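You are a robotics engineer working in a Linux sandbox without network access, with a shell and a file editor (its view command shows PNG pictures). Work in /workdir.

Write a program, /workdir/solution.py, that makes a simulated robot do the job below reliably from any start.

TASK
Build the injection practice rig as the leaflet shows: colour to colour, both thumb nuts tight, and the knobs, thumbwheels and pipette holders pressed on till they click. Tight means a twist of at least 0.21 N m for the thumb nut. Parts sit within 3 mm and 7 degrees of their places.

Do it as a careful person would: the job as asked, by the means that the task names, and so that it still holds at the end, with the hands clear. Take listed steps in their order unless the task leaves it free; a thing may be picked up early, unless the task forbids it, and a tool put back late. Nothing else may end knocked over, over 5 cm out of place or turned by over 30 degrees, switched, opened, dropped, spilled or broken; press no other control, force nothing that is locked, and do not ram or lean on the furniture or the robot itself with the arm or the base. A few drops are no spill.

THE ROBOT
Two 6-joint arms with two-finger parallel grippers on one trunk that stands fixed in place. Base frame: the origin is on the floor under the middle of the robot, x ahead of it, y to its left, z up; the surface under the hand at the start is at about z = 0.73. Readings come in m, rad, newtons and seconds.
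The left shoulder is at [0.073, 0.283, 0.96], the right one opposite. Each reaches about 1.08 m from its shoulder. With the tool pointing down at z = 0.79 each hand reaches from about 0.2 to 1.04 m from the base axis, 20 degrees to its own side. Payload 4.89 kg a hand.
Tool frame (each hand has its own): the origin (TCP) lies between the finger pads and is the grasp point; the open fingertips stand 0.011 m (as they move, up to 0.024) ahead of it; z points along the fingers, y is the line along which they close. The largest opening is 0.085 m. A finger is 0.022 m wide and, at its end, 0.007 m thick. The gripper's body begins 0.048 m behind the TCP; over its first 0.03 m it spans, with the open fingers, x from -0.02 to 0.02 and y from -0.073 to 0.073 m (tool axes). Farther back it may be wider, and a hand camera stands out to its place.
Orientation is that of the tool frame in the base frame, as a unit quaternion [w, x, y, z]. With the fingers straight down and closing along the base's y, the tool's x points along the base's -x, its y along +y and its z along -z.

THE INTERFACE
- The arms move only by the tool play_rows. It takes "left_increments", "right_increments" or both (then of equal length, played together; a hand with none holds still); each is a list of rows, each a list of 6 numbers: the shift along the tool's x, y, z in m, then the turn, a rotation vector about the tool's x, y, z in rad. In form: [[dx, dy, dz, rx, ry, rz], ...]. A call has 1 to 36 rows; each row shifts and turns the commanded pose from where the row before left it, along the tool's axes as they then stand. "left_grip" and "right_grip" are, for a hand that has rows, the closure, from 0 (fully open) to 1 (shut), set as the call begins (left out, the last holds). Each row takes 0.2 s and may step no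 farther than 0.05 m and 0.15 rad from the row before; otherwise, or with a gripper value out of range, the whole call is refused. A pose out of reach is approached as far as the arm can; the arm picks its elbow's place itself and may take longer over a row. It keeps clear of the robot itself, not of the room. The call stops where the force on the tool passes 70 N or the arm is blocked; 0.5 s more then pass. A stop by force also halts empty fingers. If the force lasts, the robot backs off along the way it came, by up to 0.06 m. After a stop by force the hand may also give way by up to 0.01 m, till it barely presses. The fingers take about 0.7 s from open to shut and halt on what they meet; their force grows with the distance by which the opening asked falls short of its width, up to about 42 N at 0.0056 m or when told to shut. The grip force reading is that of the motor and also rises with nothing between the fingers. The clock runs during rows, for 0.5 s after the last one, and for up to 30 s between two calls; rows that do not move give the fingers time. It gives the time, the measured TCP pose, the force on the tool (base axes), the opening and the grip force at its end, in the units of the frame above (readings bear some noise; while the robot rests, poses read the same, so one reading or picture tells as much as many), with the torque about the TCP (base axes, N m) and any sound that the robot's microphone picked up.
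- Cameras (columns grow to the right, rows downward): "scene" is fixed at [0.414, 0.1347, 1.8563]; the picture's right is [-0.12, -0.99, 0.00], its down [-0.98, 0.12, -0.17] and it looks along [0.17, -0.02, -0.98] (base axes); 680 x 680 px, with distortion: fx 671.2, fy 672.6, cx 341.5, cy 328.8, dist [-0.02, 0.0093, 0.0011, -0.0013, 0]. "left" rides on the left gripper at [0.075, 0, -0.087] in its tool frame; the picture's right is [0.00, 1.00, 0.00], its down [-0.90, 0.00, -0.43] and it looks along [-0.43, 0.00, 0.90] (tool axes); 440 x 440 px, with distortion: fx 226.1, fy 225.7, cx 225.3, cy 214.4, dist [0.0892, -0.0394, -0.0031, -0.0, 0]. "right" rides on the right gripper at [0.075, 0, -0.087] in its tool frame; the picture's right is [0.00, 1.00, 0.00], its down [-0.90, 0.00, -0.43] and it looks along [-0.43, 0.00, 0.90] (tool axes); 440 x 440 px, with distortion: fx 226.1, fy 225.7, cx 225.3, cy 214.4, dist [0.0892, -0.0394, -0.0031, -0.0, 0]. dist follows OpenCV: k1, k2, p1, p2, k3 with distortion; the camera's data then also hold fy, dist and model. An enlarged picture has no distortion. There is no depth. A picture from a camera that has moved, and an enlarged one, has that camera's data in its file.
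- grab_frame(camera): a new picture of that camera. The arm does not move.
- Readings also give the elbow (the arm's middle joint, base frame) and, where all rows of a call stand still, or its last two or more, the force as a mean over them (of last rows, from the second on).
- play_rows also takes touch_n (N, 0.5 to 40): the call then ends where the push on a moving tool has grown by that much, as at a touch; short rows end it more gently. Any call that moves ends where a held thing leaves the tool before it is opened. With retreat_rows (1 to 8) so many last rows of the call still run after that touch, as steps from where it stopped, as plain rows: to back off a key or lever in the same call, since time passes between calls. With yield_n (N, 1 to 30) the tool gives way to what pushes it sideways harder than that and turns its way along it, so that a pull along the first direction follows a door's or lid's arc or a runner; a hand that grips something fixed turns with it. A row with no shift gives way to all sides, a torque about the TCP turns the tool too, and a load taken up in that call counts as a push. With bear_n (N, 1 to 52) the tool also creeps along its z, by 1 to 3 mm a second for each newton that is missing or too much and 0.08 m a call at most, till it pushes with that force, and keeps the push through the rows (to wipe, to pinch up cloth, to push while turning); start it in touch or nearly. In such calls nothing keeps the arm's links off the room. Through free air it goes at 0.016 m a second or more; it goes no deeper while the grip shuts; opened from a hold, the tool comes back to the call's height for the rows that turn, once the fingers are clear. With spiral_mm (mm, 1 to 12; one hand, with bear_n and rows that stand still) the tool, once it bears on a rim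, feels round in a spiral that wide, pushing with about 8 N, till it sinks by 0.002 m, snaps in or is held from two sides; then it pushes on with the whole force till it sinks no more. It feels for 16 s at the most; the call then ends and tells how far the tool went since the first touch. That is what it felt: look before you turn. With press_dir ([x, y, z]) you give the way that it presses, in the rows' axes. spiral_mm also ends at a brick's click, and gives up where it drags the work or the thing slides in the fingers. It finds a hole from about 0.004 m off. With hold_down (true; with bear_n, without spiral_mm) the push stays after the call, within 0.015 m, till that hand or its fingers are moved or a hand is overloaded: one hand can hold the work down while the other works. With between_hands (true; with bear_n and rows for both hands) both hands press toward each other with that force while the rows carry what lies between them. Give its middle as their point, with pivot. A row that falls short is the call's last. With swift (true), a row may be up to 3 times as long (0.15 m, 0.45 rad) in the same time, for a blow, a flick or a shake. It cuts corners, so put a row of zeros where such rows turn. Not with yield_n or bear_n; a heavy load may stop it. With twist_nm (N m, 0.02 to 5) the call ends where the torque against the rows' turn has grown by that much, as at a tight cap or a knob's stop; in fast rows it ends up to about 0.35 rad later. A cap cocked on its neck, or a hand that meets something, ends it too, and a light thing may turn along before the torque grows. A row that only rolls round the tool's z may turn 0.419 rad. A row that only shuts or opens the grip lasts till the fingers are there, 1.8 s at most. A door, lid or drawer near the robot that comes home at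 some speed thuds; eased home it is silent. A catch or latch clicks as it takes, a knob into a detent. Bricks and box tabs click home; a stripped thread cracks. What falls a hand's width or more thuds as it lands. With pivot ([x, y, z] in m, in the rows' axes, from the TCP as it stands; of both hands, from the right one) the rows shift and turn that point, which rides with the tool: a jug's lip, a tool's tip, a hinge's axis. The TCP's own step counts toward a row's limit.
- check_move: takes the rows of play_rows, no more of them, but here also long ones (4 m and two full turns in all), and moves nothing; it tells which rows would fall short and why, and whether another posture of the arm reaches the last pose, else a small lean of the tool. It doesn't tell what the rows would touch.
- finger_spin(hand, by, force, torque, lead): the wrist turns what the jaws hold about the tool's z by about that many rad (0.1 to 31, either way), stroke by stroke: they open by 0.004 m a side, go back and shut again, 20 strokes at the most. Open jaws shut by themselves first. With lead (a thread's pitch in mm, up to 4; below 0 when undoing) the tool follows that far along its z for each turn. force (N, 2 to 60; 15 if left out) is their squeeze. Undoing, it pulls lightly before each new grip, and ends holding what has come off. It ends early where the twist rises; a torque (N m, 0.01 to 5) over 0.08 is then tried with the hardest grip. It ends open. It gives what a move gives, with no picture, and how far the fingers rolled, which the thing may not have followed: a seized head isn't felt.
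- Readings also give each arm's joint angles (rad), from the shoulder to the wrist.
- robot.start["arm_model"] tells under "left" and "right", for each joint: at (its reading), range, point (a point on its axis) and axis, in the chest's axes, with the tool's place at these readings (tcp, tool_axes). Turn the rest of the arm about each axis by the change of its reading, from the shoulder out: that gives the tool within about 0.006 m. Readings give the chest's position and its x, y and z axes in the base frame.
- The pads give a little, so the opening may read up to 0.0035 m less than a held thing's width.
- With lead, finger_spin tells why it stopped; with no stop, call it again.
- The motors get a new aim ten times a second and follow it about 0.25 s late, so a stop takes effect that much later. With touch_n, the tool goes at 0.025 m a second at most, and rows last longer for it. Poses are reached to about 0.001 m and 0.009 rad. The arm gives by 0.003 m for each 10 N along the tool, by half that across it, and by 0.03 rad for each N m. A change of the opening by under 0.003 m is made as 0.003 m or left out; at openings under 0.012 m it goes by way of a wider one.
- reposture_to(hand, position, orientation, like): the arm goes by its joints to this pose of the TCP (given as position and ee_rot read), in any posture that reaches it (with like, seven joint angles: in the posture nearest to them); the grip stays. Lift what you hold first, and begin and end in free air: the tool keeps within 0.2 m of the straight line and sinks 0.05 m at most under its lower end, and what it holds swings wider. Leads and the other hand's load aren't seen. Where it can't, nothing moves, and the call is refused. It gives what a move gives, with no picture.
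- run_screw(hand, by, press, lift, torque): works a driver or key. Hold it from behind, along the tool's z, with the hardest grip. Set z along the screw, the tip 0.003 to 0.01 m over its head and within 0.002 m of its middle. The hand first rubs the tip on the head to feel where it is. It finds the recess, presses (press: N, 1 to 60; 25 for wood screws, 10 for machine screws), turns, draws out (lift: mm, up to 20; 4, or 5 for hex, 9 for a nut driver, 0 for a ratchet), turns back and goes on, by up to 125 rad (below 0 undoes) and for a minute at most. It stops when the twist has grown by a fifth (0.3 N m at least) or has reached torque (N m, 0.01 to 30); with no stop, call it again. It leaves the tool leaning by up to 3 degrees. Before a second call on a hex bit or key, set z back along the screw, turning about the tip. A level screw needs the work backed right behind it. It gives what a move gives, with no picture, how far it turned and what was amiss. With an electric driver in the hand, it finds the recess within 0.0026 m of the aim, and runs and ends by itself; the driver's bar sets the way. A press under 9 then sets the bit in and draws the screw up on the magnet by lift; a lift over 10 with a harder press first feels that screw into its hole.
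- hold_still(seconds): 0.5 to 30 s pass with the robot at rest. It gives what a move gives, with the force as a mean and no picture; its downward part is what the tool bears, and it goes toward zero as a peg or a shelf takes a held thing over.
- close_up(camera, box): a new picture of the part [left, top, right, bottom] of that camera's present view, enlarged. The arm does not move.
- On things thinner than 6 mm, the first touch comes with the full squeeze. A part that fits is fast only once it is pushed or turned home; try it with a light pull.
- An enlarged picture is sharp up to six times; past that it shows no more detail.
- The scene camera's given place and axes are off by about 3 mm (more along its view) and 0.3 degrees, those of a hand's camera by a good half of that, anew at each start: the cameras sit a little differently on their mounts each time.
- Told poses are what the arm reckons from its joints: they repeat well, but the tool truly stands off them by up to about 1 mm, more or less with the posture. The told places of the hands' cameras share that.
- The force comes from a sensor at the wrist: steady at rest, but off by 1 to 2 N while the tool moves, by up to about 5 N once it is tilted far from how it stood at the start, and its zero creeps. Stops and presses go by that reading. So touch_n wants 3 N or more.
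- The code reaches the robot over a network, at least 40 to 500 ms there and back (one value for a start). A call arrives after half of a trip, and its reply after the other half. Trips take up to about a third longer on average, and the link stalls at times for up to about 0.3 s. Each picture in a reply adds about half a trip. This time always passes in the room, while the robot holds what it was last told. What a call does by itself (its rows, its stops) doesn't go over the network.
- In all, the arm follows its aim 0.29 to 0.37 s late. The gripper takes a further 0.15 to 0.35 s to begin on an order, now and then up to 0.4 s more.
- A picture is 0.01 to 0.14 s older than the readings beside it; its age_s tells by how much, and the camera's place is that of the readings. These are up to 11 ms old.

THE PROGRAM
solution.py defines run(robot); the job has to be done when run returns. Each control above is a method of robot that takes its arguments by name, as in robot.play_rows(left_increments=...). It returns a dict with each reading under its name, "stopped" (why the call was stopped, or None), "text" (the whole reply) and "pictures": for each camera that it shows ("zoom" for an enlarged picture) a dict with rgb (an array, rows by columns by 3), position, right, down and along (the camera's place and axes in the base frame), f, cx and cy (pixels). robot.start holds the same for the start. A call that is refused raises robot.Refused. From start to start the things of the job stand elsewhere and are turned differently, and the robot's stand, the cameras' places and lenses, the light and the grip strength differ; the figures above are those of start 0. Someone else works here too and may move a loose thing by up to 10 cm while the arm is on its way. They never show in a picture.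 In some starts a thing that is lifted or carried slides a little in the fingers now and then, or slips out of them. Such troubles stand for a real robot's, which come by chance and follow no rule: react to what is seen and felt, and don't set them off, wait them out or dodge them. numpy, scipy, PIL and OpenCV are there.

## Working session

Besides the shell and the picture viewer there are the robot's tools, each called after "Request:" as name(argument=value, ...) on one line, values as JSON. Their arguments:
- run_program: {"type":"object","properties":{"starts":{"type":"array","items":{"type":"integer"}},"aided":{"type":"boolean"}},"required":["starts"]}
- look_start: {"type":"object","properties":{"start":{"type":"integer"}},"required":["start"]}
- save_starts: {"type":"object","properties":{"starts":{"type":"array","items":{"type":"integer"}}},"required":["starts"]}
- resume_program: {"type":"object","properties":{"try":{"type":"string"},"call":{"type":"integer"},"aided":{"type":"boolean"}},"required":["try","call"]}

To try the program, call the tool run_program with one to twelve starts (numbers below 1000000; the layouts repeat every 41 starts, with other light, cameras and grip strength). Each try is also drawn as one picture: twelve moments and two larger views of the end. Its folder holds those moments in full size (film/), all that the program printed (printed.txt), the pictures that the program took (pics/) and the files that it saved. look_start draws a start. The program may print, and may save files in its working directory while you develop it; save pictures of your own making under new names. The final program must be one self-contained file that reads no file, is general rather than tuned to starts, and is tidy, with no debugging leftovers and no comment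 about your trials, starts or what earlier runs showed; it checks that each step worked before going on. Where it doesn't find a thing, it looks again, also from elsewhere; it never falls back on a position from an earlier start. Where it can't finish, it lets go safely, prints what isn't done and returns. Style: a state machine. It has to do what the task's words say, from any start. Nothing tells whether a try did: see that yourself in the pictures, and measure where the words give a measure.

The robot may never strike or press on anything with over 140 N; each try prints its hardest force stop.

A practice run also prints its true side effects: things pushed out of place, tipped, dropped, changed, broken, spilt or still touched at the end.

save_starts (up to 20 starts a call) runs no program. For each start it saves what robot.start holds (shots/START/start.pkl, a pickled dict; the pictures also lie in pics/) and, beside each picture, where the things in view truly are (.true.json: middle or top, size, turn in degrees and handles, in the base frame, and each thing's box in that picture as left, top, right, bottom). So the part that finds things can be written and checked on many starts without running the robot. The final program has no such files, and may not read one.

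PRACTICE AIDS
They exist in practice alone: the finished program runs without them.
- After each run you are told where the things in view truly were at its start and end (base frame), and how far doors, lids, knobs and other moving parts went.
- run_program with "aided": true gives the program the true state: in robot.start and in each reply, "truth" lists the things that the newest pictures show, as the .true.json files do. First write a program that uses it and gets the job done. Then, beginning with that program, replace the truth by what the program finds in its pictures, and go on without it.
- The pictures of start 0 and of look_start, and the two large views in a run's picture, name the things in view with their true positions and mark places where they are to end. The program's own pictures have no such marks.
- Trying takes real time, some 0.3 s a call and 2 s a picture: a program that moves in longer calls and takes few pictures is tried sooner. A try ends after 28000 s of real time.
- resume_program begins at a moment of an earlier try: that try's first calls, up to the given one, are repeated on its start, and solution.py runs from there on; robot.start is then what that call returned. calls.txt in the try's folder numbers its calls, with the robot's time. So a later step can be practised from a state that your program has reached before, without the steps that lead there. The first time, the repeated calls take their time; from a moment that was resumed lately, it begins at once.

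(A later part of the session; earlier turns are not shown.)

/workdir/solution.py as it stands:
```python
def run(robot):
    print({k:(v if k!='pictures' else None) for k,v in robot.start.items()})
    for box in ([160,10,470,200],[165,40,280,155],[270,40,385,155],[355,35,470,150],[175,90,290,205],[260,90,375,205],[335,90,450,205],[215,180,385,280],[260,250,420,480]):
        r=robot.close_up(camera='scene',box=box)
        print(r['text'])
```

```bash
cd /workdir; mkdir -p tmp; cat > tmp/mont.py <<'E'
import sys,cv2,numpy as np
def mont(files,out,cols,size=None):
    ims=[cv2.imread(f) if isinstance(f,str) else f for f in files]
    if size: ims=[cv2.resize(i,(size,size),interpolation=cv2.INTER_AREA) for i in ims]
    while len(ims)%cols: ims.append(np.zeros_like(ims[0]))
    cv2.imwrite(out,np.vstack([np.hstack(ims[i:i+cols]) for i in range(0,len(ims),cols)]))
if __name__=='__main__':
    mont(sys.argv[4:],sys.argv[1],int(sys.argv[2]),int(sys.argv[3]))
E
python3 tmp/mont.py tmp/a.png 3 660 shots/{1,2,3,4,5,6}/pics/000_scene.png
python3 tmp/mont.py tmp/b.png 3 660 shots/{7,8,9,10,11,12}/pics/000_scene.png
python3 - <<'E'
import json,pickle
for s in range(20):
    t=json.load(open(f'/workdir/shots/{s}/pics/000_scene.true.json'))['things']
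    st=pickle.load(open(f'/workdir/shots/{s}/start.pkl','rb'))
    c=st['pictures']['scene']
    print(s,len(t),t[0]['centre'],t[0]['size'],t[0]['yaw'],t[0]['foot_top_z'],c['position'],c['along'],c['f'],st['left_position'],st['right_position'],st['chest position'])
names={}
for s in range(20):
    for cam in ('scene','left','right'):
      for t in json.load(open(f'/workdir/shots/{s}/pics/000_{cam}.true.json'))['things']:
        names.setdefault(t['name'],set()).add(tuple(t['size']))
for k,v in names.items(): print(k,v)
E
```

```text
0 16 [0.556, 0.124, 0.776] [0.324, 0.14, 0.093] -170.0 [0.73, 0.823] [0.414  0.1347 1.8563] [ 0.1727 -0.0207 -0.9848] 671.2 [0.6017, 0.3382, 1.1047] [0.5528, -0.0911, 1.0261] [0.0002, 0.0, 0.9601]
1 16 [0.62, 0.281, 0.776] [0.324, 0.14, 0.093] -85.0 [0.73, 0.823] [ 0.0125 -0.7742  1.1046] [ 0.5445  0.8146 -0.1998] 909.9 [0.4401, 0.4538, 1.0398] [0.5582, -0.0519, 1.0381] [-0.0001, -0.0001, 0.96]
2 16 [0.668, 0.139, 0.776] [0.324, 0.14, 0.093] -91.0 [0.73, 0.823] [ 0.3795 -0.0853  1.7521] [ 0.1788  0.2328 -0.956 ] 559.6 [0.5393, 0.3078, 1.0658] [0.5391, -0.1533, 1.0249] [0.0001, 0.0, 0.9601]
3 16 [0.748, 0.143, 0.776] [0.324, 0.14, 0.093] -91.0 [0.73, 0.823] [0.5562 0.0356 1.8256] [ 0.1293  0.1514 -0.98  ] 615.4 [0.5379, 0.33, 1.0413] [0.5905, -0.1468, 1.0944] [0.0001, 0.0001, 0.9602]
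4 16 [0.582, 0.191, 0.776] [0.324, 0.14, 0.093] -85.0 [0.73, 0.823] [0.3211 0.1198 1.8213] [ 0.2554  0.1067 -0.9609] 658.4 [0.6627, 0.3901, 1.0647] [0.5493, -0.1138, 1.044] [-0.0001, 0.0001, 0.96]
5 16 [0.581, 0.222, 0.776] [0.324, 0.14, 0.093] -87.0 [0.73, 0.823] [0.3245 0.1029 1.9079] [ 0.2507  0.0315 -0.9675] 833.8 [0.459, 0.3944, 1.0284] [0.5459, -0.1266, 1.0427] [-0.0, 0.0002, 0.9599]
6 16 [0.724, 0.175, 0.776] [0.324, 0.14, 0.093] -85.0 [0.73, 0.823] [0.3089 0.0561 1.8245] [ 0.301   0.1167 -0.9464] 754.8 [0.5839, 0.4555, 1.0214] [0.5505, -0.1041, 1.0942] [0.0001, 0.0003, 0.9599]
7 16 [0.701, 0.156, 0.776] [0.324, 0.14, 0.093] -94.0 [0.73, 0.823] [0.4529 0.0023 1.8282] [ 0.0865  0.1625 -0.9829] 609.2 [0.584, 0.3683, 1.0856] [0.5697, -0.183, 1.0144] [-0.0, 0.0, 0.9599]
8 16 [0.634, 0.219, 0.776] [0.324, 0.14, 0.093] -89.0 [0.73, 0.823] [0.4289 0.0514 1.799 ] [ 0.1839  0.1069 -0.9771] 670.4 [0.4913, 0.3612, 0.9996] [0.5873, -0.1322, 1.0383] [0.0001, 0.0, 0.9601]
9 16 [0.749, 0.189, 0.776] [0.324, 0.14, 0.093] -89.0 [0.73, 0.823] [0.4202 0.0412 1.7893] [ 0.323   0.1221 -0.9385] 682.4 [0.5003, 0.3979, 1.0702] [0.6073, -0.1301, 1.0601] [0.0, -0.0, 0.9599]
10 16 [0.709, 0.146, 0.776] [0.324, 0.14, 0.093] -96.0 [0.73, 0.823] [0.3268 0.2078 1.8856] [ 0.2655 -0.0359 -0.9634] 762.6 [0.6508, 0.4131, 1.0813] [0.5508, -0.1043, 1.0926] [0.0001, -0.0001, 0.96]
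11 16 [0.639, 0.158, 0.776] [0.324, 0.14, 0.093] -88.0 [0.73, 0.823] [ 0.2996 -0.0859  1.8181] [ 0.2896  0.1594 -0.9438] 703.4 [0.5952, 0.294, 1.1061] [0.5312, -0.1797, 1.0964] [-0.0, 0.0001, 0.9598]
12 16 [0.766, 0.056, 0.776] [0.324, 0.14, 0.093] -97.0 [0.73, 0.823] [ 0.232  -0.9108  1.6979] [ 0.3593  0.6911 -0.6271] 787.8 [0.5531, 0.3155, 1.0159] [0.5313, -0.1768, 1.0365] [0.0001, -0.0, 0.9601]
13 16 [0.709, 0.133, 0.776] [0.324, 0.14, 0.093] -91.0 [0.73, 0.823] [ 0.4537 -0.0456  1.8293] [ 0.2228  0.1868 -0.9568] 675.0 [0.5124, 0.3338, 1.0141] [0.5439, -0.1368, 1.0537] [-0.0001, 0.0001, 0.9599]
14 16 [0.766, 0.27, 0.776] [0.324, 0.14, 0.093] -83.0 [0.73, 0.823] [0.552  0.1008 1.8551] [ 0.1776  0.1278 -0.9758] 791.4 [0.5656, 0.467, 1.0265] [0.559, -0.04, 1.0568] [0.0, -0.0, 0.96]
15 16 [0.624, 0.094, 0.776] [0.324, 0.14, 0.093] -96.0 [0.73, 0.823] [0.3374 0.1758 1.7929] [ 0.2529 -0.1129 -0.9609] 582.8 [0.4582, 0.3225, 1.0429] [0.546, -0.1269, 1.0637] [-0.0001, -0.0001, 0.96]
16 16 [0.698, 0.144, 0.776] [0.324, 0.14, 0.093] -90.0 [0.73, 0.823] [0.4172 0.1435 1.8312] [ 0.2615  0.0049 -0.9652] 708.4 [0.6579, 0.4054, 1.0768] [0.5553, -0.0772, 1.0743] [-0.0001, -0.0001, 0.96]
17 16 [0.632, 0.133, 0.776] [0.324, 0.14, 0.093] -91.0 [0.73, 0.823] [0.3894 0.2107 1.7694] [ 0.2517 -0.0873 -0.9638] 693.1 [0.4871, 0.277, 1.014] [0.6669, -0.2055, 1.0536] [0.0002, -0.0002, 0.9599]
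18 16 [0.651, 0.149, 0.776] [0.324, 0.14, 0.093] -92.0 [0.73, 0.823] [0.2534 0.1427 1.7877] [ 0.3632 -0.0343 -0.9311] 689.2 [0.501, 0.4089, 1.0] [0.5549, -0.0815, 1.0675] [-0.0002, 0.0001, 0.96]
19 16 [0.488, 0.253, 0.776] [0.324, 0.14, 0.093] -10.0 [0.73, 0.823] [0.3516 0.4784 1.824 ] [ 0.2312 -0.22   -0.9477] 663.4 [0.4613, 0.3907, 1.0579] [0.5604, 0.0183, 1.0835] [0.0002, -0.0001, 0.9602]
injection rig base {(0.324, 0.14, 0.093)}
riser block {(0.044, 0.026, 0.014)}
teal coarse drive {(0.05, 0.07, 0.031)}
fine drive {(0.048, 0.036, 0.018)}
gold holder arm {(0.07, 0.024, 0.02)}
teal injector barrel {(0.022, 0.022, 0.055)}
red coarse drive {(0.05, 0.07, 0.031)}
red injector barrel {(0.022, 0.022, 0.055)}
round stage insert {(0.058, 0.058, 0.014)}
practice dish {(0.038, 0.038, 0.012)}
thumb nut {(0.03, 0.03, 0.016)}
blue drive knob {(0.024, 0.024, 0.018)}
black injector thumbwheel {(0.034, 0.034, 0.016)}
```

View /workdir/tmp/a.png

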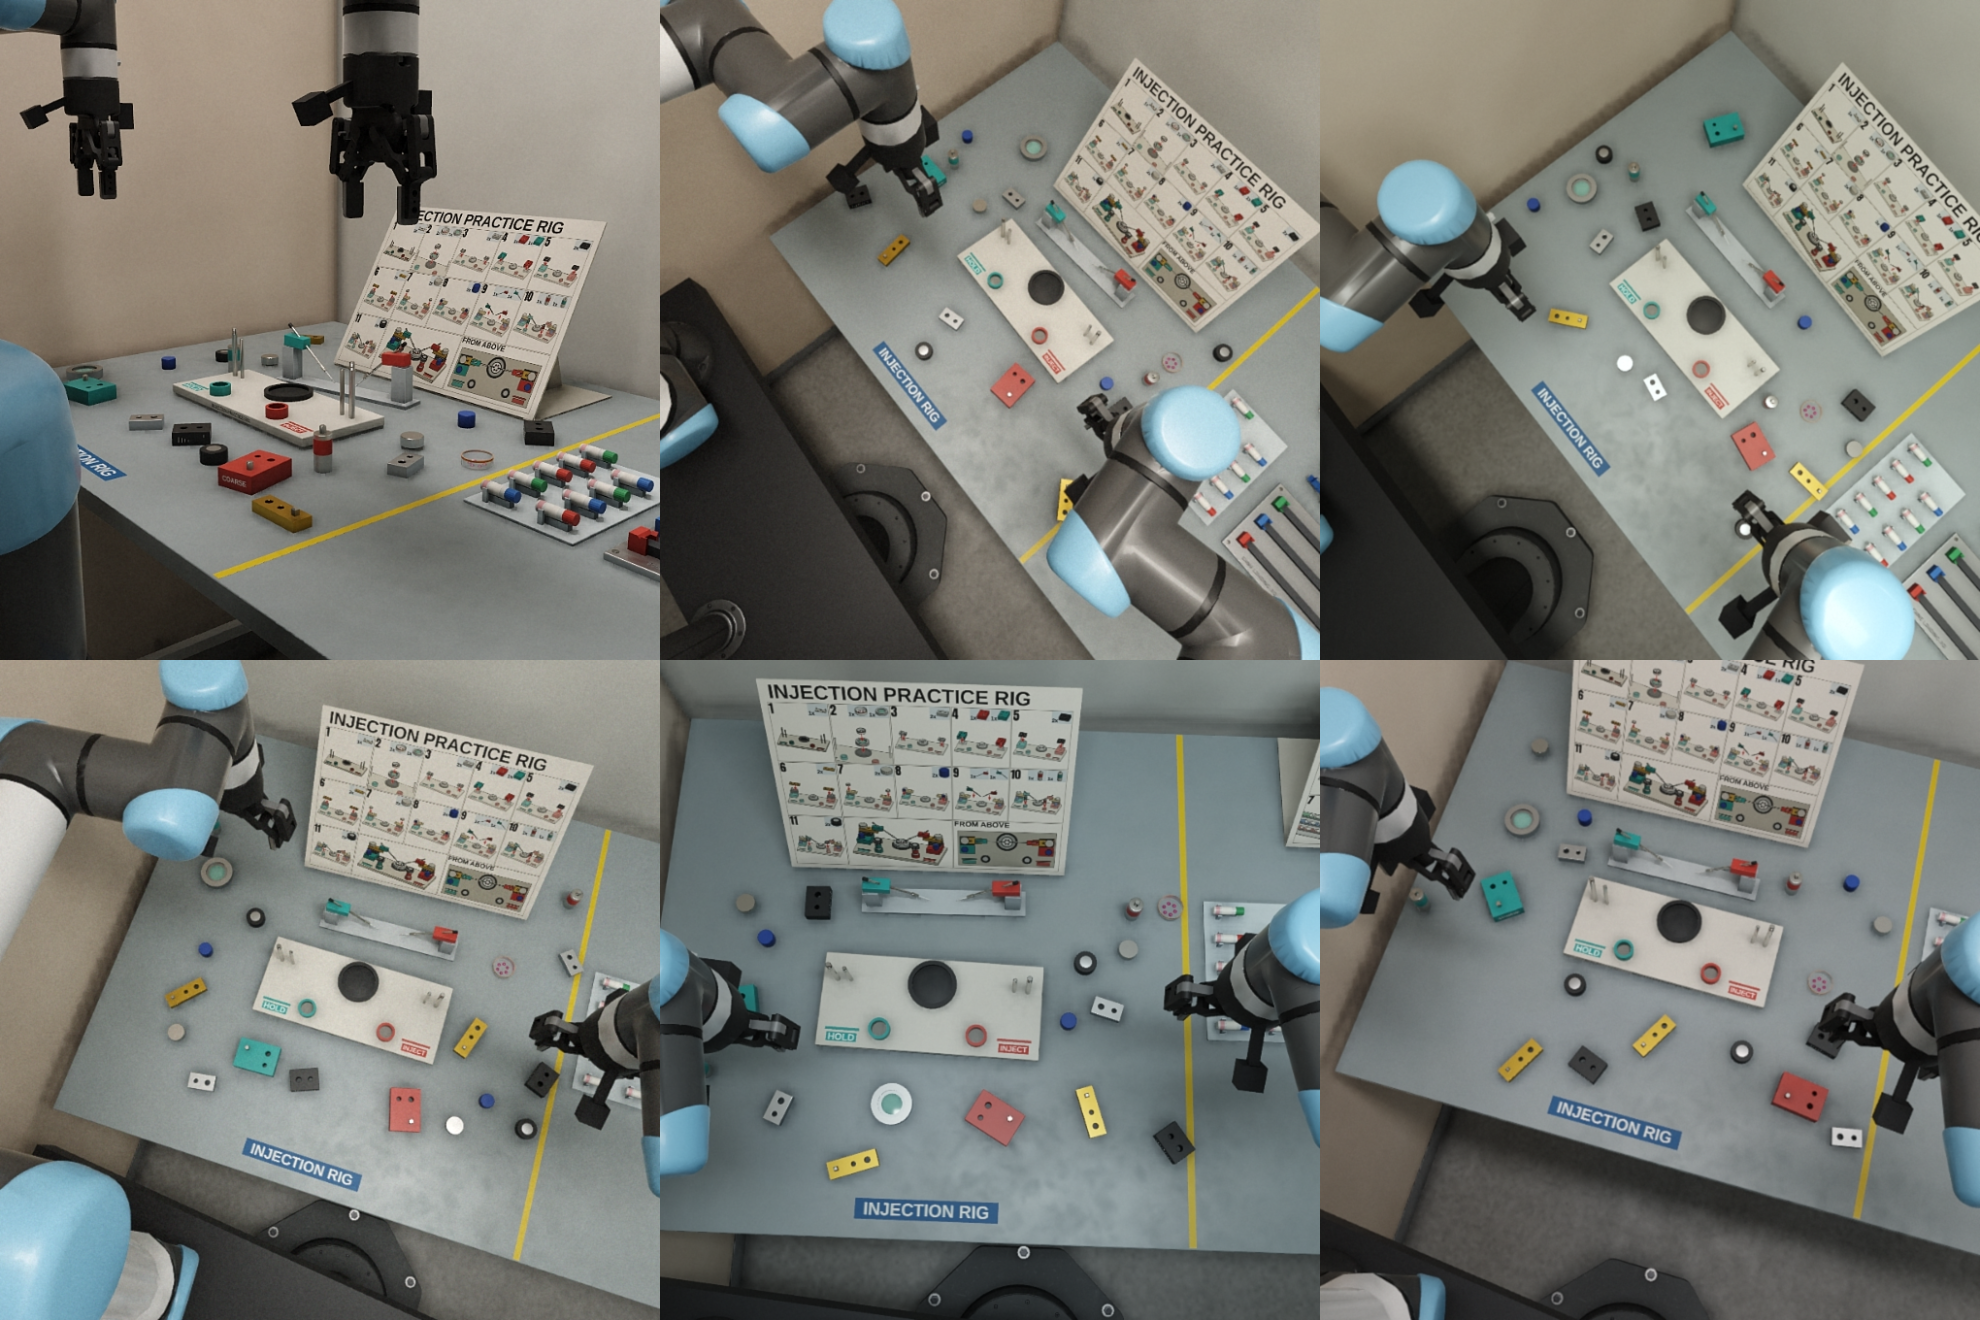

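View /workdir/tmp/b.png

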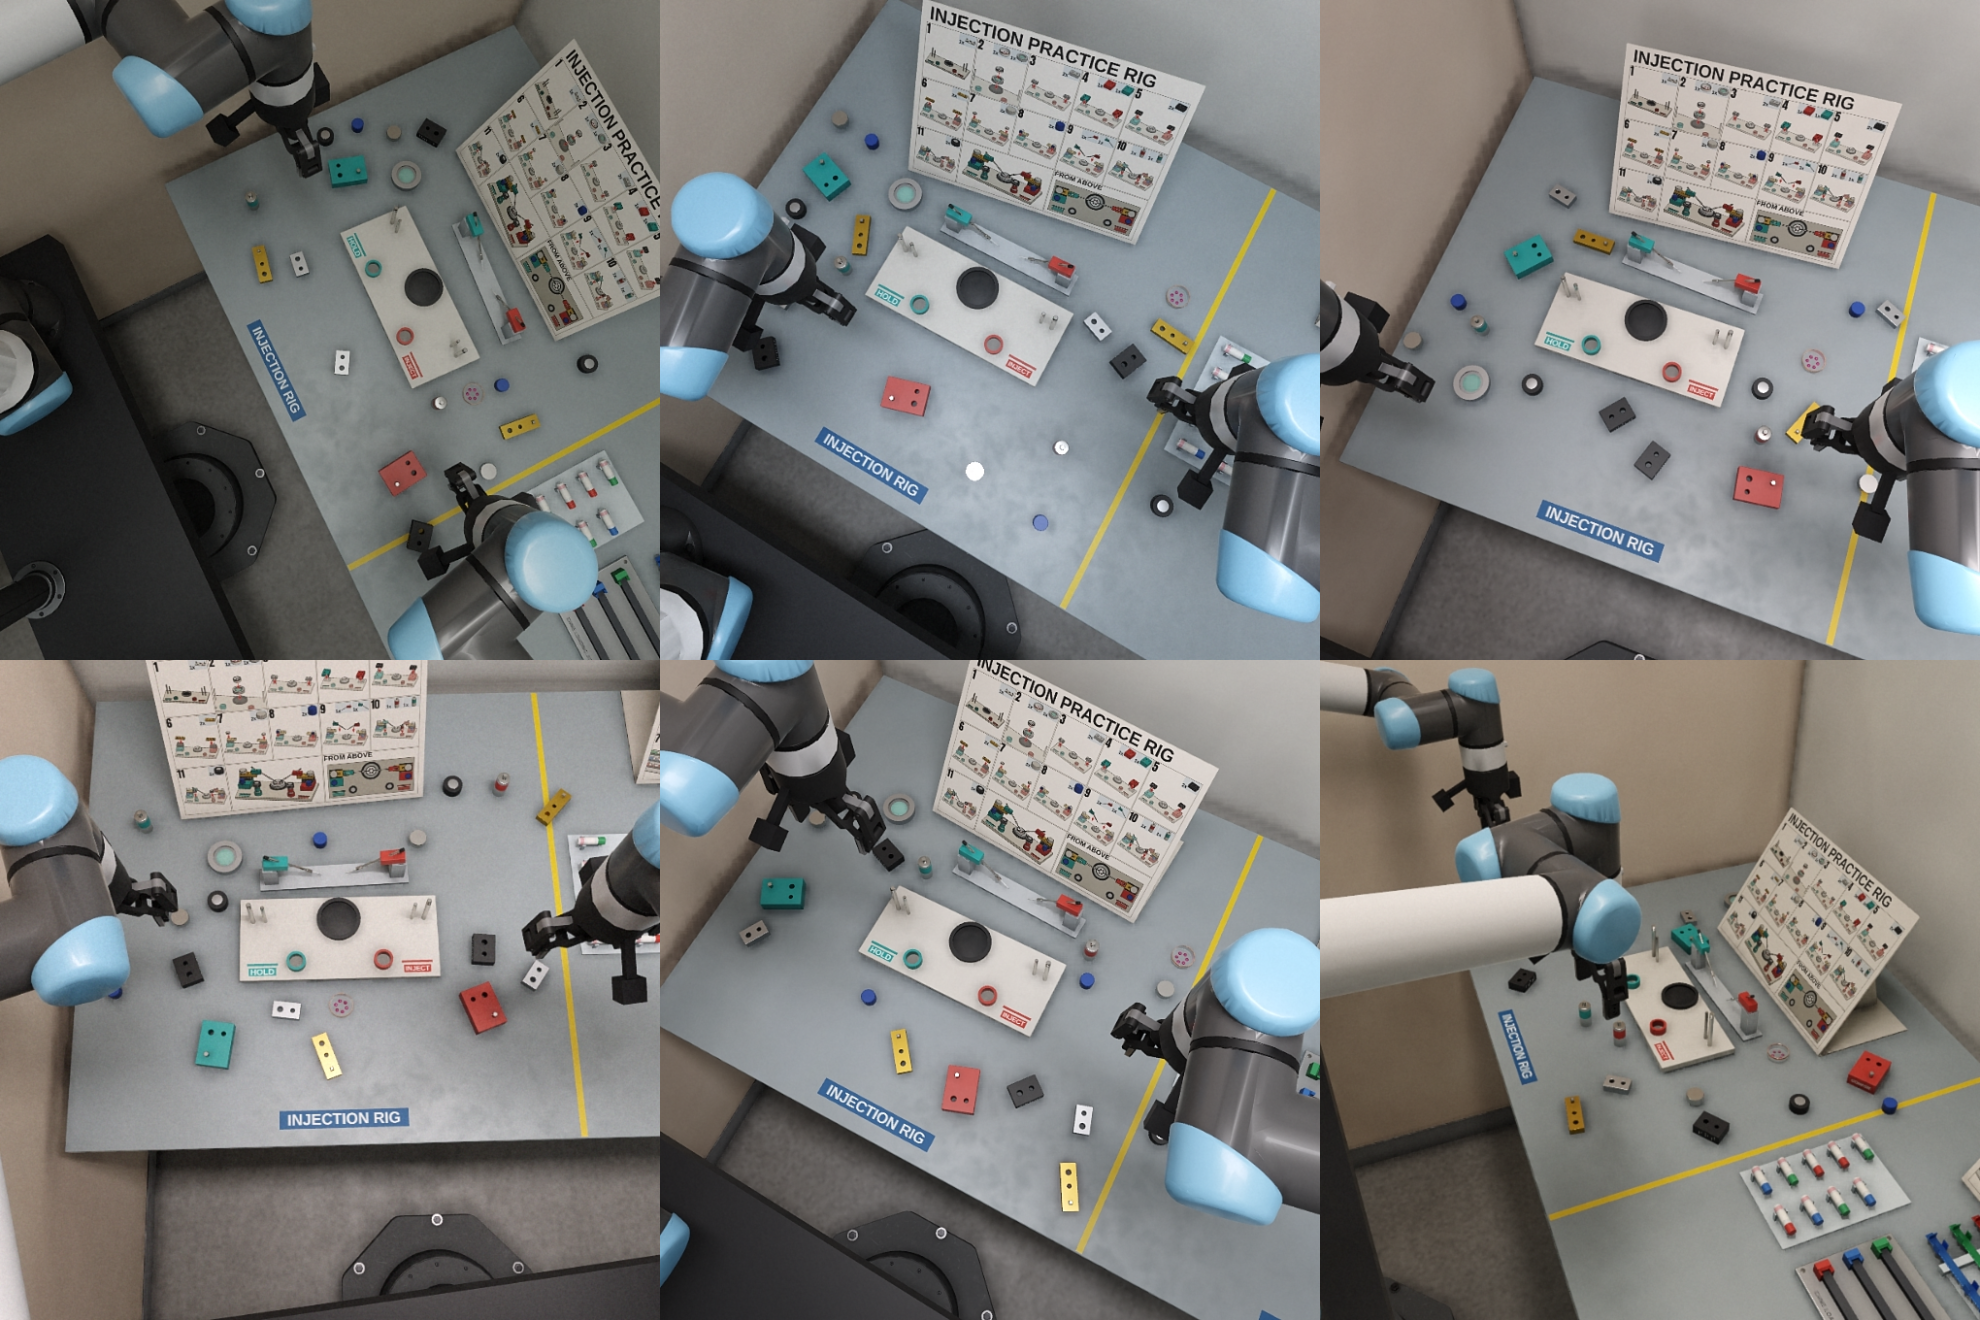

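```bash
cd /workdir; python3 tmp/mont.py tmp/a.png 4 490 shots/{13,14,15,16,17,18,19,20,21,22,23,24}/pics/000_scene.png
python3 - <<'E'
import json,pickle,numpy as np
P=[]
for s in range(26):
    t=json.load(open(f'/workdir/shots/{s}/pics/000_scene.true.json'))['things']
    c=np.array([x['centre'] for x in t]);P.append(c)
    d=np.linalg.norm(c[1:,None,:2]-c[None,1:,:2],axis=2)+np.eye(len(c)-1)
    print(s,t[0]['centre'],t[0]['yaw'],c.min(0),c.max(0),d.min().round(3),[x['tilt'] for x in t if x['tilt']], )
st=pickle.load(open(f'/workdir/shots/3/start.pkl','rb'))
print(st.keys()); print({k:v for k,v in st['pictures']['left'].items() if k!='rgb'})
for s in range(10):
    st=pickle.load(open(f'/workdir/shots/{s}/start.pkl','rb'))
    for h in ('left','right'):
        p=st['pictures'][h]
        print(s,h,p['rgb'].shape,p['position']-np.array(st[h+'_position']),p['along'],p['f'],p['cx'],p['cy'],p.get('dist'),p.get('model'),st[h+'_joint angles'])
E
```

```text
0 [0.556, 0.124, 0.776] -170.0 [ 0.43  -0.181  0.736] [0.903 0.545 0.776] 0.064 []
1 [0.62, 0.281, 0.776] -85.0 [ 0.422 -0.047  0.736] [0.889 0.618 0.776] 0.074 []
2 [0.668, 0.139, 0.776] -91.0 [ 0.434 -0.19   0.736] [0.883 0.537 0.776] 0.06 []
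3 [0.748, 0.143, 0.776] -91.0 [ 0.582 -0.197  0.736] [1.055 0.523 0.776] 0.07 []
4 [0.582, 0.191, 0.776] -85.0 [ 0.351 -0.157  0.736] [0.905 0.559 0.776] 0.073 []
5 [0.581, 0.222, 0.776] -87.0 [ 0.344 -0.146  0.736] [0.779 0.619 0.776] 0.06 []
6 [0.724, 0.175, 0.776] -85.0 [ 0.461 -0.167  0.736] [0.979 0.576 0.776] 0.069 []
7 [0.701, 0.156, 0.776] -94.0 [ 0.484 -0.232  0.736] [0.903 0.515 0.776] 0.069 []
8 [0.634, 0.219, 0.776] -89.0 [ 0.394 -0.102  0.736] [0.823 0.593 0.776] 0.066 []
9 [0.749, 0.189, 0.776] -89.0 [ 0.567 -0.196  0.736] [0.954 0.542 0.776] 0.066 []
10 [0.709, 0.146, 0.776] -96.0 [ 0.52  -0.255  0.736] [0.954 0.517 0.776] 0.067 []
11 [0.639, 0.158, 0.776] -88.0 [ 0.4   -0.168  0.736] [0.838 0.523 0.776] 0.073 []
12 [0.766, 0.056, 0.776] -97.0 [ 0.505 -0.267  0.736] [1.08  0.425 0.776] 0.057 []
13 [0.709, 0.133, 0.776] -91.0 [ 0.503 -0.2    0.736] [1.033 0.505 0.776] 0.067 []
14 [0.766, 0.27, 0.776] -83.0 [ 0.496 -0.159  0.736] [0.933 0.637 0.776] 0.057 []
15 [0.624, 0.094, 0.776] -96.0 [ 0.417 -0.267  0.736] [0.917 0.42  0.776] 0.068 []
16 [0.698, 0.144, 0.776] -90.0 [ 0.475 -0.243  0.736] [0.897 0.522 0.776] 0.078 []
17 [0.632, 0.133, 0.776] -91.0 [ 0.379 -0.202  0.736] [0.905 0.487 0.776] 0.065 []
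18 [0.651, 0.149, 0.776] -92.0 [ 0.412 -0.171  0.736] [0.868 0.527 0.776] 0.067 []
19 [0.488, 0.253, 0.776] -10.0 [ 0.48  -0.093  0.736] [0.909 0.596 0.776] 0.052 []
20 [0.621, 0.127, 0.776] -89.0 [ 0.359 -0.148  0.736] [0.843 0.513 0.776] 0.062 []
21 [0.551, 0.158, 0.776] -179.0 [ 0.505 -0.286  0.736] [0.976 0.462 0.776] 0.081 []
22 [0.657, 0.311, 0.776] -88.0 [ 0.451 -0.032  0.736] [0.886 0.683 0.776] 0.068 []
23 [0.606, 0.206, 0.776] -86.0 [ 0.396 -0.124  0.736] [0.723 0.597 0.776] 0.089 []
24 [0.694, 0.11, 0.776] -92.0 [ 0.456 -0.296  0.736] [1.    0.501 0.776] 0.056 []
25 [0.591, 0.231, 0.776] -83.0 [ 0.367 -0.183  0.736] [0.749 0.616 0.776] 0.063 []
dict_keys(['stopped', 'text', 't', 'left_position', 'left_ee_rot', 'left_wrist_force', 'left_ft_torque', 'left_width', 'left_gripper_force', 'left_joint angles', 'left_elbow', 'right_position', 'right_ee_rot', 'right_wrist_force', 'right_ft_torque', 'right_width', 'right_gripper_force', 'right_joint angles', 'right_elbow', 'chest position', 'chest axes', 'pictures', 'arm_model'])
{'position': array([0.4645, 0.3311, 1.1286]), 'right': array([-1.2e-03,  1.0e+00,  7.0e-04]), 'down': array([9.036e-01, 8.000e-04, 4.284e-01]), 'along': array([ 0.4284,  0.0011, -0.9037]), 'f': 226.1, 'cx': 225.3, 'cy': 214.4, 'fy': 225.7, 'dist': array([ 0.0892, -0.0394, -0.0031, -0.    ,  0.    ]), 'model': 'radial', 'age_s': 0.025}
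0 left (440, 440, 3) [-0.0737  0.0011  0.0871] [ 4.302e-01 -1.000e-04 -9.028e-01] 226.1 225.3 214.4 [ 0.0892 -0.0394 -0.0031 -0.      0.    ] radial [-0.098, 0.096, 0.0, 1.567, 1.663, 1.571, -0.098]
0 right (440, 440, 3) [-0.074  -0.001   0.0877] [ 0.4302  0.0015 -0.9027] 226.1 225.3 214.4 [ 0.0892 -0.0394 -0.0031 -0.      0.    ] radial [0.36, 0.236, 0.0, 1.606, 1.843, 1.571, 0.358]
1 left (440, 440, 3) [-0.0738  0.0009  0.0873] [ 4.301e-01  7.000e-04 -9.028e-01] 226.1 225.3 214.4 [ 0.0892 -0.0394 -0.0031 -0.      0.    ] radial [-0.449, -0.3, 0.0, 2.087, 1.787, 1.571, -0.447]
1 right (440, 440, 3) [-0.0742 -0.0008  0.0877] [ 0.4297  0.0017 -0.903 ] 226.1 225.3 214.4 [ 0.0892 -0.0394 -0.0031 -0.      0.    ] radial [0.417, 0.293, 0.0, 1.503, 1.794, 1.569, 0.417]
2 left (440, 440, 3) [-0.0739  0.001   0.087 ] [ 0.4315  0.0013 -0.9021] 226.1 225.3 214.4 [ 0.0892 -0.0394 -0.0031 -0.      0.    ] radial [-0.045, -0.026, 0.0, 1.796, 1.772, 1.571, -0.045]
2 right (440, 440, 3) [-0.0741 -0.001   0.0878] [ 0.43    0.0011 -0.9028] 226.1 225.3 214.4 [ 0.0892 -0.0394 -0.0031 -0.      0.    ] radial [0.262, 0.134, 0.0, 1.733, 1.868, 1.571, 0.262]
3 left (440, 440, 3) [-0.0734  0.0011  0.0873] [ 0.4284  0.0011 -0.9037] 226.1 225.3 214.4 [ 0.0892 -0.0394 -0.0031 -0.      0.    ] radial [-0.093, -0.026, 0.0, 1.857, 1.831, 1.571, -0.093]
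3 right (440, 440, 3) [-0.074  -0.0007  0.0877] [ 4.296e-01  3.000e-04 -9.030e-01] 226.1 225.3 214.4 [ 0.0892 -0.0394 -0.0031 -0.      0.    ] radial [0.248, 0.216, 0.0, 1.452, 1.67, 1.571, 0.25]
4 left (440, 440, 3) [-0.0736  0.0012  0.0874] [ 0.4301 -0.0011 -0.9028] 226.1 225.3 214.4 [ 0.0892 -0.0394 -0.0031 -0.      0.    ] radial [-0.175, 0.243, 0.0, 1.497, 1.74, 1.571, -0.175]
4 right (440, 440, 3) [-0.0742 -0.0008  0.0878] [ 0.4301 -0.0011 -0.9028] 226.1 225.3 214.4 [ 0.0892 -0.0394 -0.0031 -0.      0.    ] radial [0.325, 0.19, 0.0, 1.616, 1.806, 1.571, 0.325]
5 left (440, 440, 3) [-0.0738  0.001   0.0873] [ 4.321e-01  7.000e-04 -9.018e-01] 226.1 225.3 214.4 [ 0.0892 -0.0394 -0.0031 -0.      0.    ] radial [-0.278, -0.243, 0.0, 2.077, 1.836, 1.571, -0.279]
5 right (440, 440, 3) [-0.0739 -0.0005  0.088 ] [ 0.4309  0.0015 -0.9024] 226.1 225.3 214.4 [ 0.0892 -0.0394 -0.0031 -0.      0.    ] radial [0.305, 0.169, 0.0, 1.644, 1.813, 1.571, 0.305]
6 left (440, 440, 3) [-0.0737  0.0011  0.087 ] [ 4.306e-01 -6.000e-04 -9.026e-01] 226.1 225.3 214.4 [ 0.0892 -0.0394 -0.0031 -0.      0.    ] radial [-0.326, 0.082, 0.0, 1.801, 1.881, 1.569, -0.326]
6 right (440, 440, 3) [-0.0739 -0.0011  0.088 ] [ 0.4296  0.0016 -0.9031] 226.1 225.3 214.4 [ 0.0892 -0.0394 -0.0031 -0.      0.    ] radial [0.339, 0.185, 0.0, 1.492, 1.676, 1.571, 0.339]
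7 left (440, 440, 3) [-0.0737  0.001   0.0871] [ 4.293e-01  8.000e-04 -9.032e-01] 226.1 225.3 214.4 [ 0.0892 -0.0394 -0.0031 -0.      0.    ] radial [-0.159, 0.051, 0.0, 1.667, 1.716, 1.571, -0.159]
7 right (440, 440, 3) [-0.0738 -0.001   0.0878] [ 4.292e-01  9.000e-04 -9.032e-01] 226.1 225.3 214.4 [ 0.0892 -0.0394 -0.0031 -0.      0.    ] radial [0.194, 0.175, 0.0, 1.714, 1.887, 1.571, 0.195]
8 left (440, 440, 3) [-0.0735  0.0009  0.0874] [ 4.292e-01  3.000e-04 -9.032e-01] 226.1 225.3 214.4 [ 0.0892 -0.0394 -0.0031 -0.      0.    ] radial [-0.176, -0.122, 0.0, 2.059, 1.936, 1.571, -0.176]
8 right (440, 440, 3) [-0.0742 -0.0007  0.0877] [ 4.293e-01 -9.000e-04 -9.032e-01] 226.1 225.3 214.4 [ 0.0892 -0.0394 -0.0031 -0.      0.    ] radial [0.274, 0.248, 0.0, 1.559, 1.806, 1.571, 0.276]
9 left (440, 440, 3) [-0.0738  0.0009  0.0871] [ 4.310e-01  3.000e-04 -9.023e-01] 226.1 225.3 214.4 [ 0.0892 -0.0394 -0.0031 -0.      0.    ] radial [-0.258, -0.157, 0.0, 1.901, 1.745, 1.571, -0.258]
9 right (440, 440, 3) [-0.0738 -0.0007  0.088 ] [ 0.4288  0.0018 -0.9034] 226.1 225.3 214.4 [ 0.0892 -0.0394 -0.0031 -0.      0.    ] radial [0.269, 0.283, 0.0, 1.456, 1.737, 1.571, 0.265]
```

View /workdir/tmp/a.png

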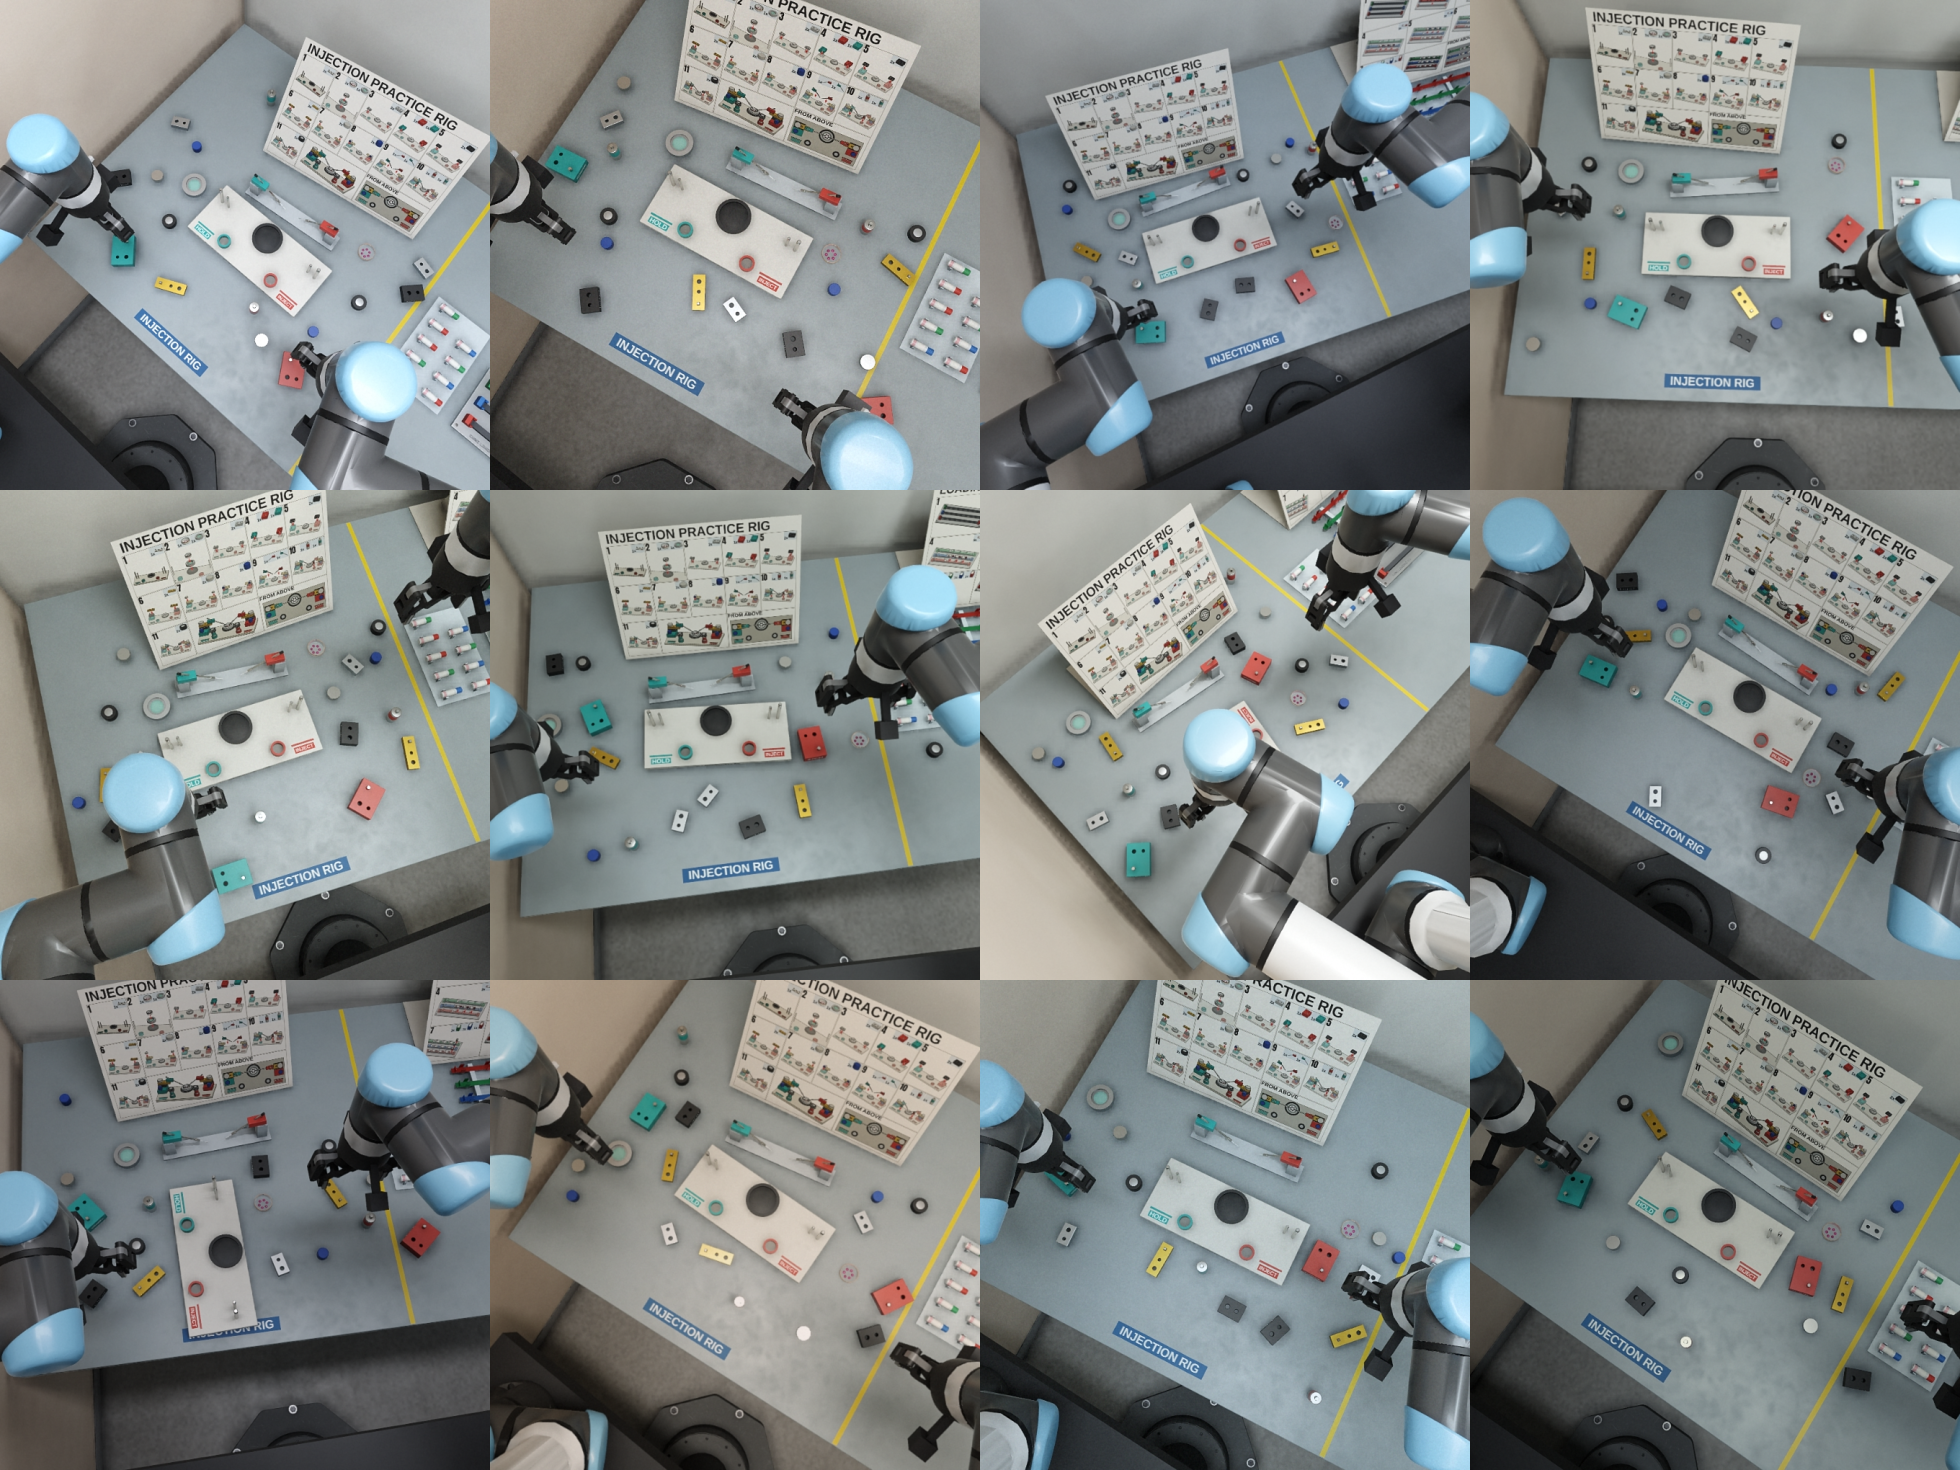

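```bash
cd /workdir; mkdir -p dev; cat > dev/lib0.py <<'E'
import numpy as np, cv2, time, pickle
from scipy.spatial.transform import Rotation as Rot
def quat(q): return Rot.from_quat([q[1],q[2],q[3],q[0]]).as_matrix()
def down(yaw,tilt=0.):
    # yaw: direction of tool x (camera side) in base
    R=np.array([[np.cos(yaw),np.sin(yaw),0],[np.sin(yaw),-np.cos(yaw),0],[0,0,-1.]])
    return R@Rot.from_rotvec([0,tilt,0]).as_matrix()
class B:
    def __init__(s,robot):
        s.r=robot; s.last=robot.start; s.log=[]
    def pose(s,h): return np.array(s.last[h+'_position']),quat(s.last[h+'_ee_rot'])
    def rows(s,p0,R0,p1,R1,step=0.04,turn=0.14):
        rv=Rot.from_matrix(R0.T@R1).as_rotvec()
        n=max(1,int(np.ceil(max(np.linalg.norm(p1-p0)/step,np.linalg.norm(rv)/turn))))
        out=[];R=R0
        for i in range(n):
            out.append([float(v) for v in np.r_[R.T@(p1-p0)/n,rv/n]]); R=R@Rot.from_rotvec(rv/n).as_matrix()
        return out
    def play(s,h,rows,grip=None,**kw):
        for i in range(0,len(rows),36):
            a={h+'_increments':rows[i:i+36]}
            if grip is not None: a[h+'_grip']=grip
            t=time.time()
            s.last=s.r.play_rows(**a,**kw); s.dt=time.time()-t
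        return s.last
    def go(s,h,p,R,step=0.04,**kw):
        p0,R0=s.pose(h)
        r=s.play(h,s.rows(p0,R0,np.array(p,float),R,step)+[[0]*6],**kw)
        p1,R1=s.pose(h)
        print('go',h,np.round(p,4),'err',np.round((p1-p)*1000,2),np.round(Rot.from_matrix(R.T@R1).as_rotvec(),4),r['stopped'],'t',r['t'],'real',round(s.dt,2),r[h+'_joint angles'])
        return r
    def proj(s,h,X):
        p,R=s.pose(h)
        c=p+R@np.array([0.074,0,-0.0873]); a=R@np.array([-0.43,0,0.903]); d=R@np.array([-0.903,0,-0.43]); r=R[:,1]
        v=np.array(X)-c
        return 225.3+226.1*(v@r)/(v@a),214.4+226.1*(v@d)/(v@a),v@a
    def zoom(s,h,X,size,tag=''):
        u,v,z=s.proj(h,X); w=max(37,226*size/2/z)
        u=np.clip(u,w,440-w);v=np.clip(v,w,440-w)
        t=time.time()
        r=s.r.close_up(camera=h,box=[int(u-w),int(v-w),int(u-w)+int(2*w),int(v-w)+int(2*w)])
        s.log.append(dict(tag=tag,h=h,pic=r['pictures']['zoom'],pose=s.pose(h),X=X))
        return r
    def save(s): pickle.dump(s.log,open('log.pkl','wb'))
E
cat dev/lib0.py > solution.py; cat >> solution.py <<'E'
def run(robot):
    b=B(robot)
    T=robot.start['truth']
    base=np.array(T[0]['centre'])
    r=b.go('left',[0.45,0.45,1.05],down(np.pi))
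    print(r['text']); print(list(r['pictures']))
    r=b.go('right',[0.58,0.1,1.0],down(np.pi))
    for d in ([0.001,0,0],[0.0005,0,0],[0,0.0003,0],[0,0,0],[0.0002,0,0],[0,0,0.0005],[0,0,0]):
        r=b.play('right',[d+[0,0,0],[0]*6]); print(d,r['right_position'],r['right_ee_rot'],r['t'],b.dt)
    t=time.time(); r=robot.grab_frame(camera='right'); print(time.time()-t,r['text'],r.keys())
    t=time.time(); r=b.zoom('right',base,0.2); print(time.time()-t,r['text'],r.keys(),{k:v for k,v in r['pictures']['zoom'].items() if k!='rgb'},r['pictures']['zoom']['rgb'].shape)
    print(robot.check_move(right_increments=[[-0.7,0,0,0,0,0]])['text'])
    print(robot.check_move(right_increments=[[0,0,0,0,0,3.5]]))
    for yaw in (180,90,0+20,270):
      for y in (0.09,0.22,0.35):
        h='right'
        if y>0.3: continue
        R=down(np.radians(yaw))
        if yaw==270: b.go(h,[0.6,0.1,0.95],down(np.pi))
        b.go(h,[0.6,y,0.90],R)
        robot.grab_frame(camera=h)
        b.zoom(h,[0.6,y,0.78],0.12,'base')
    b.save()
E
```

```text
(no output)
```

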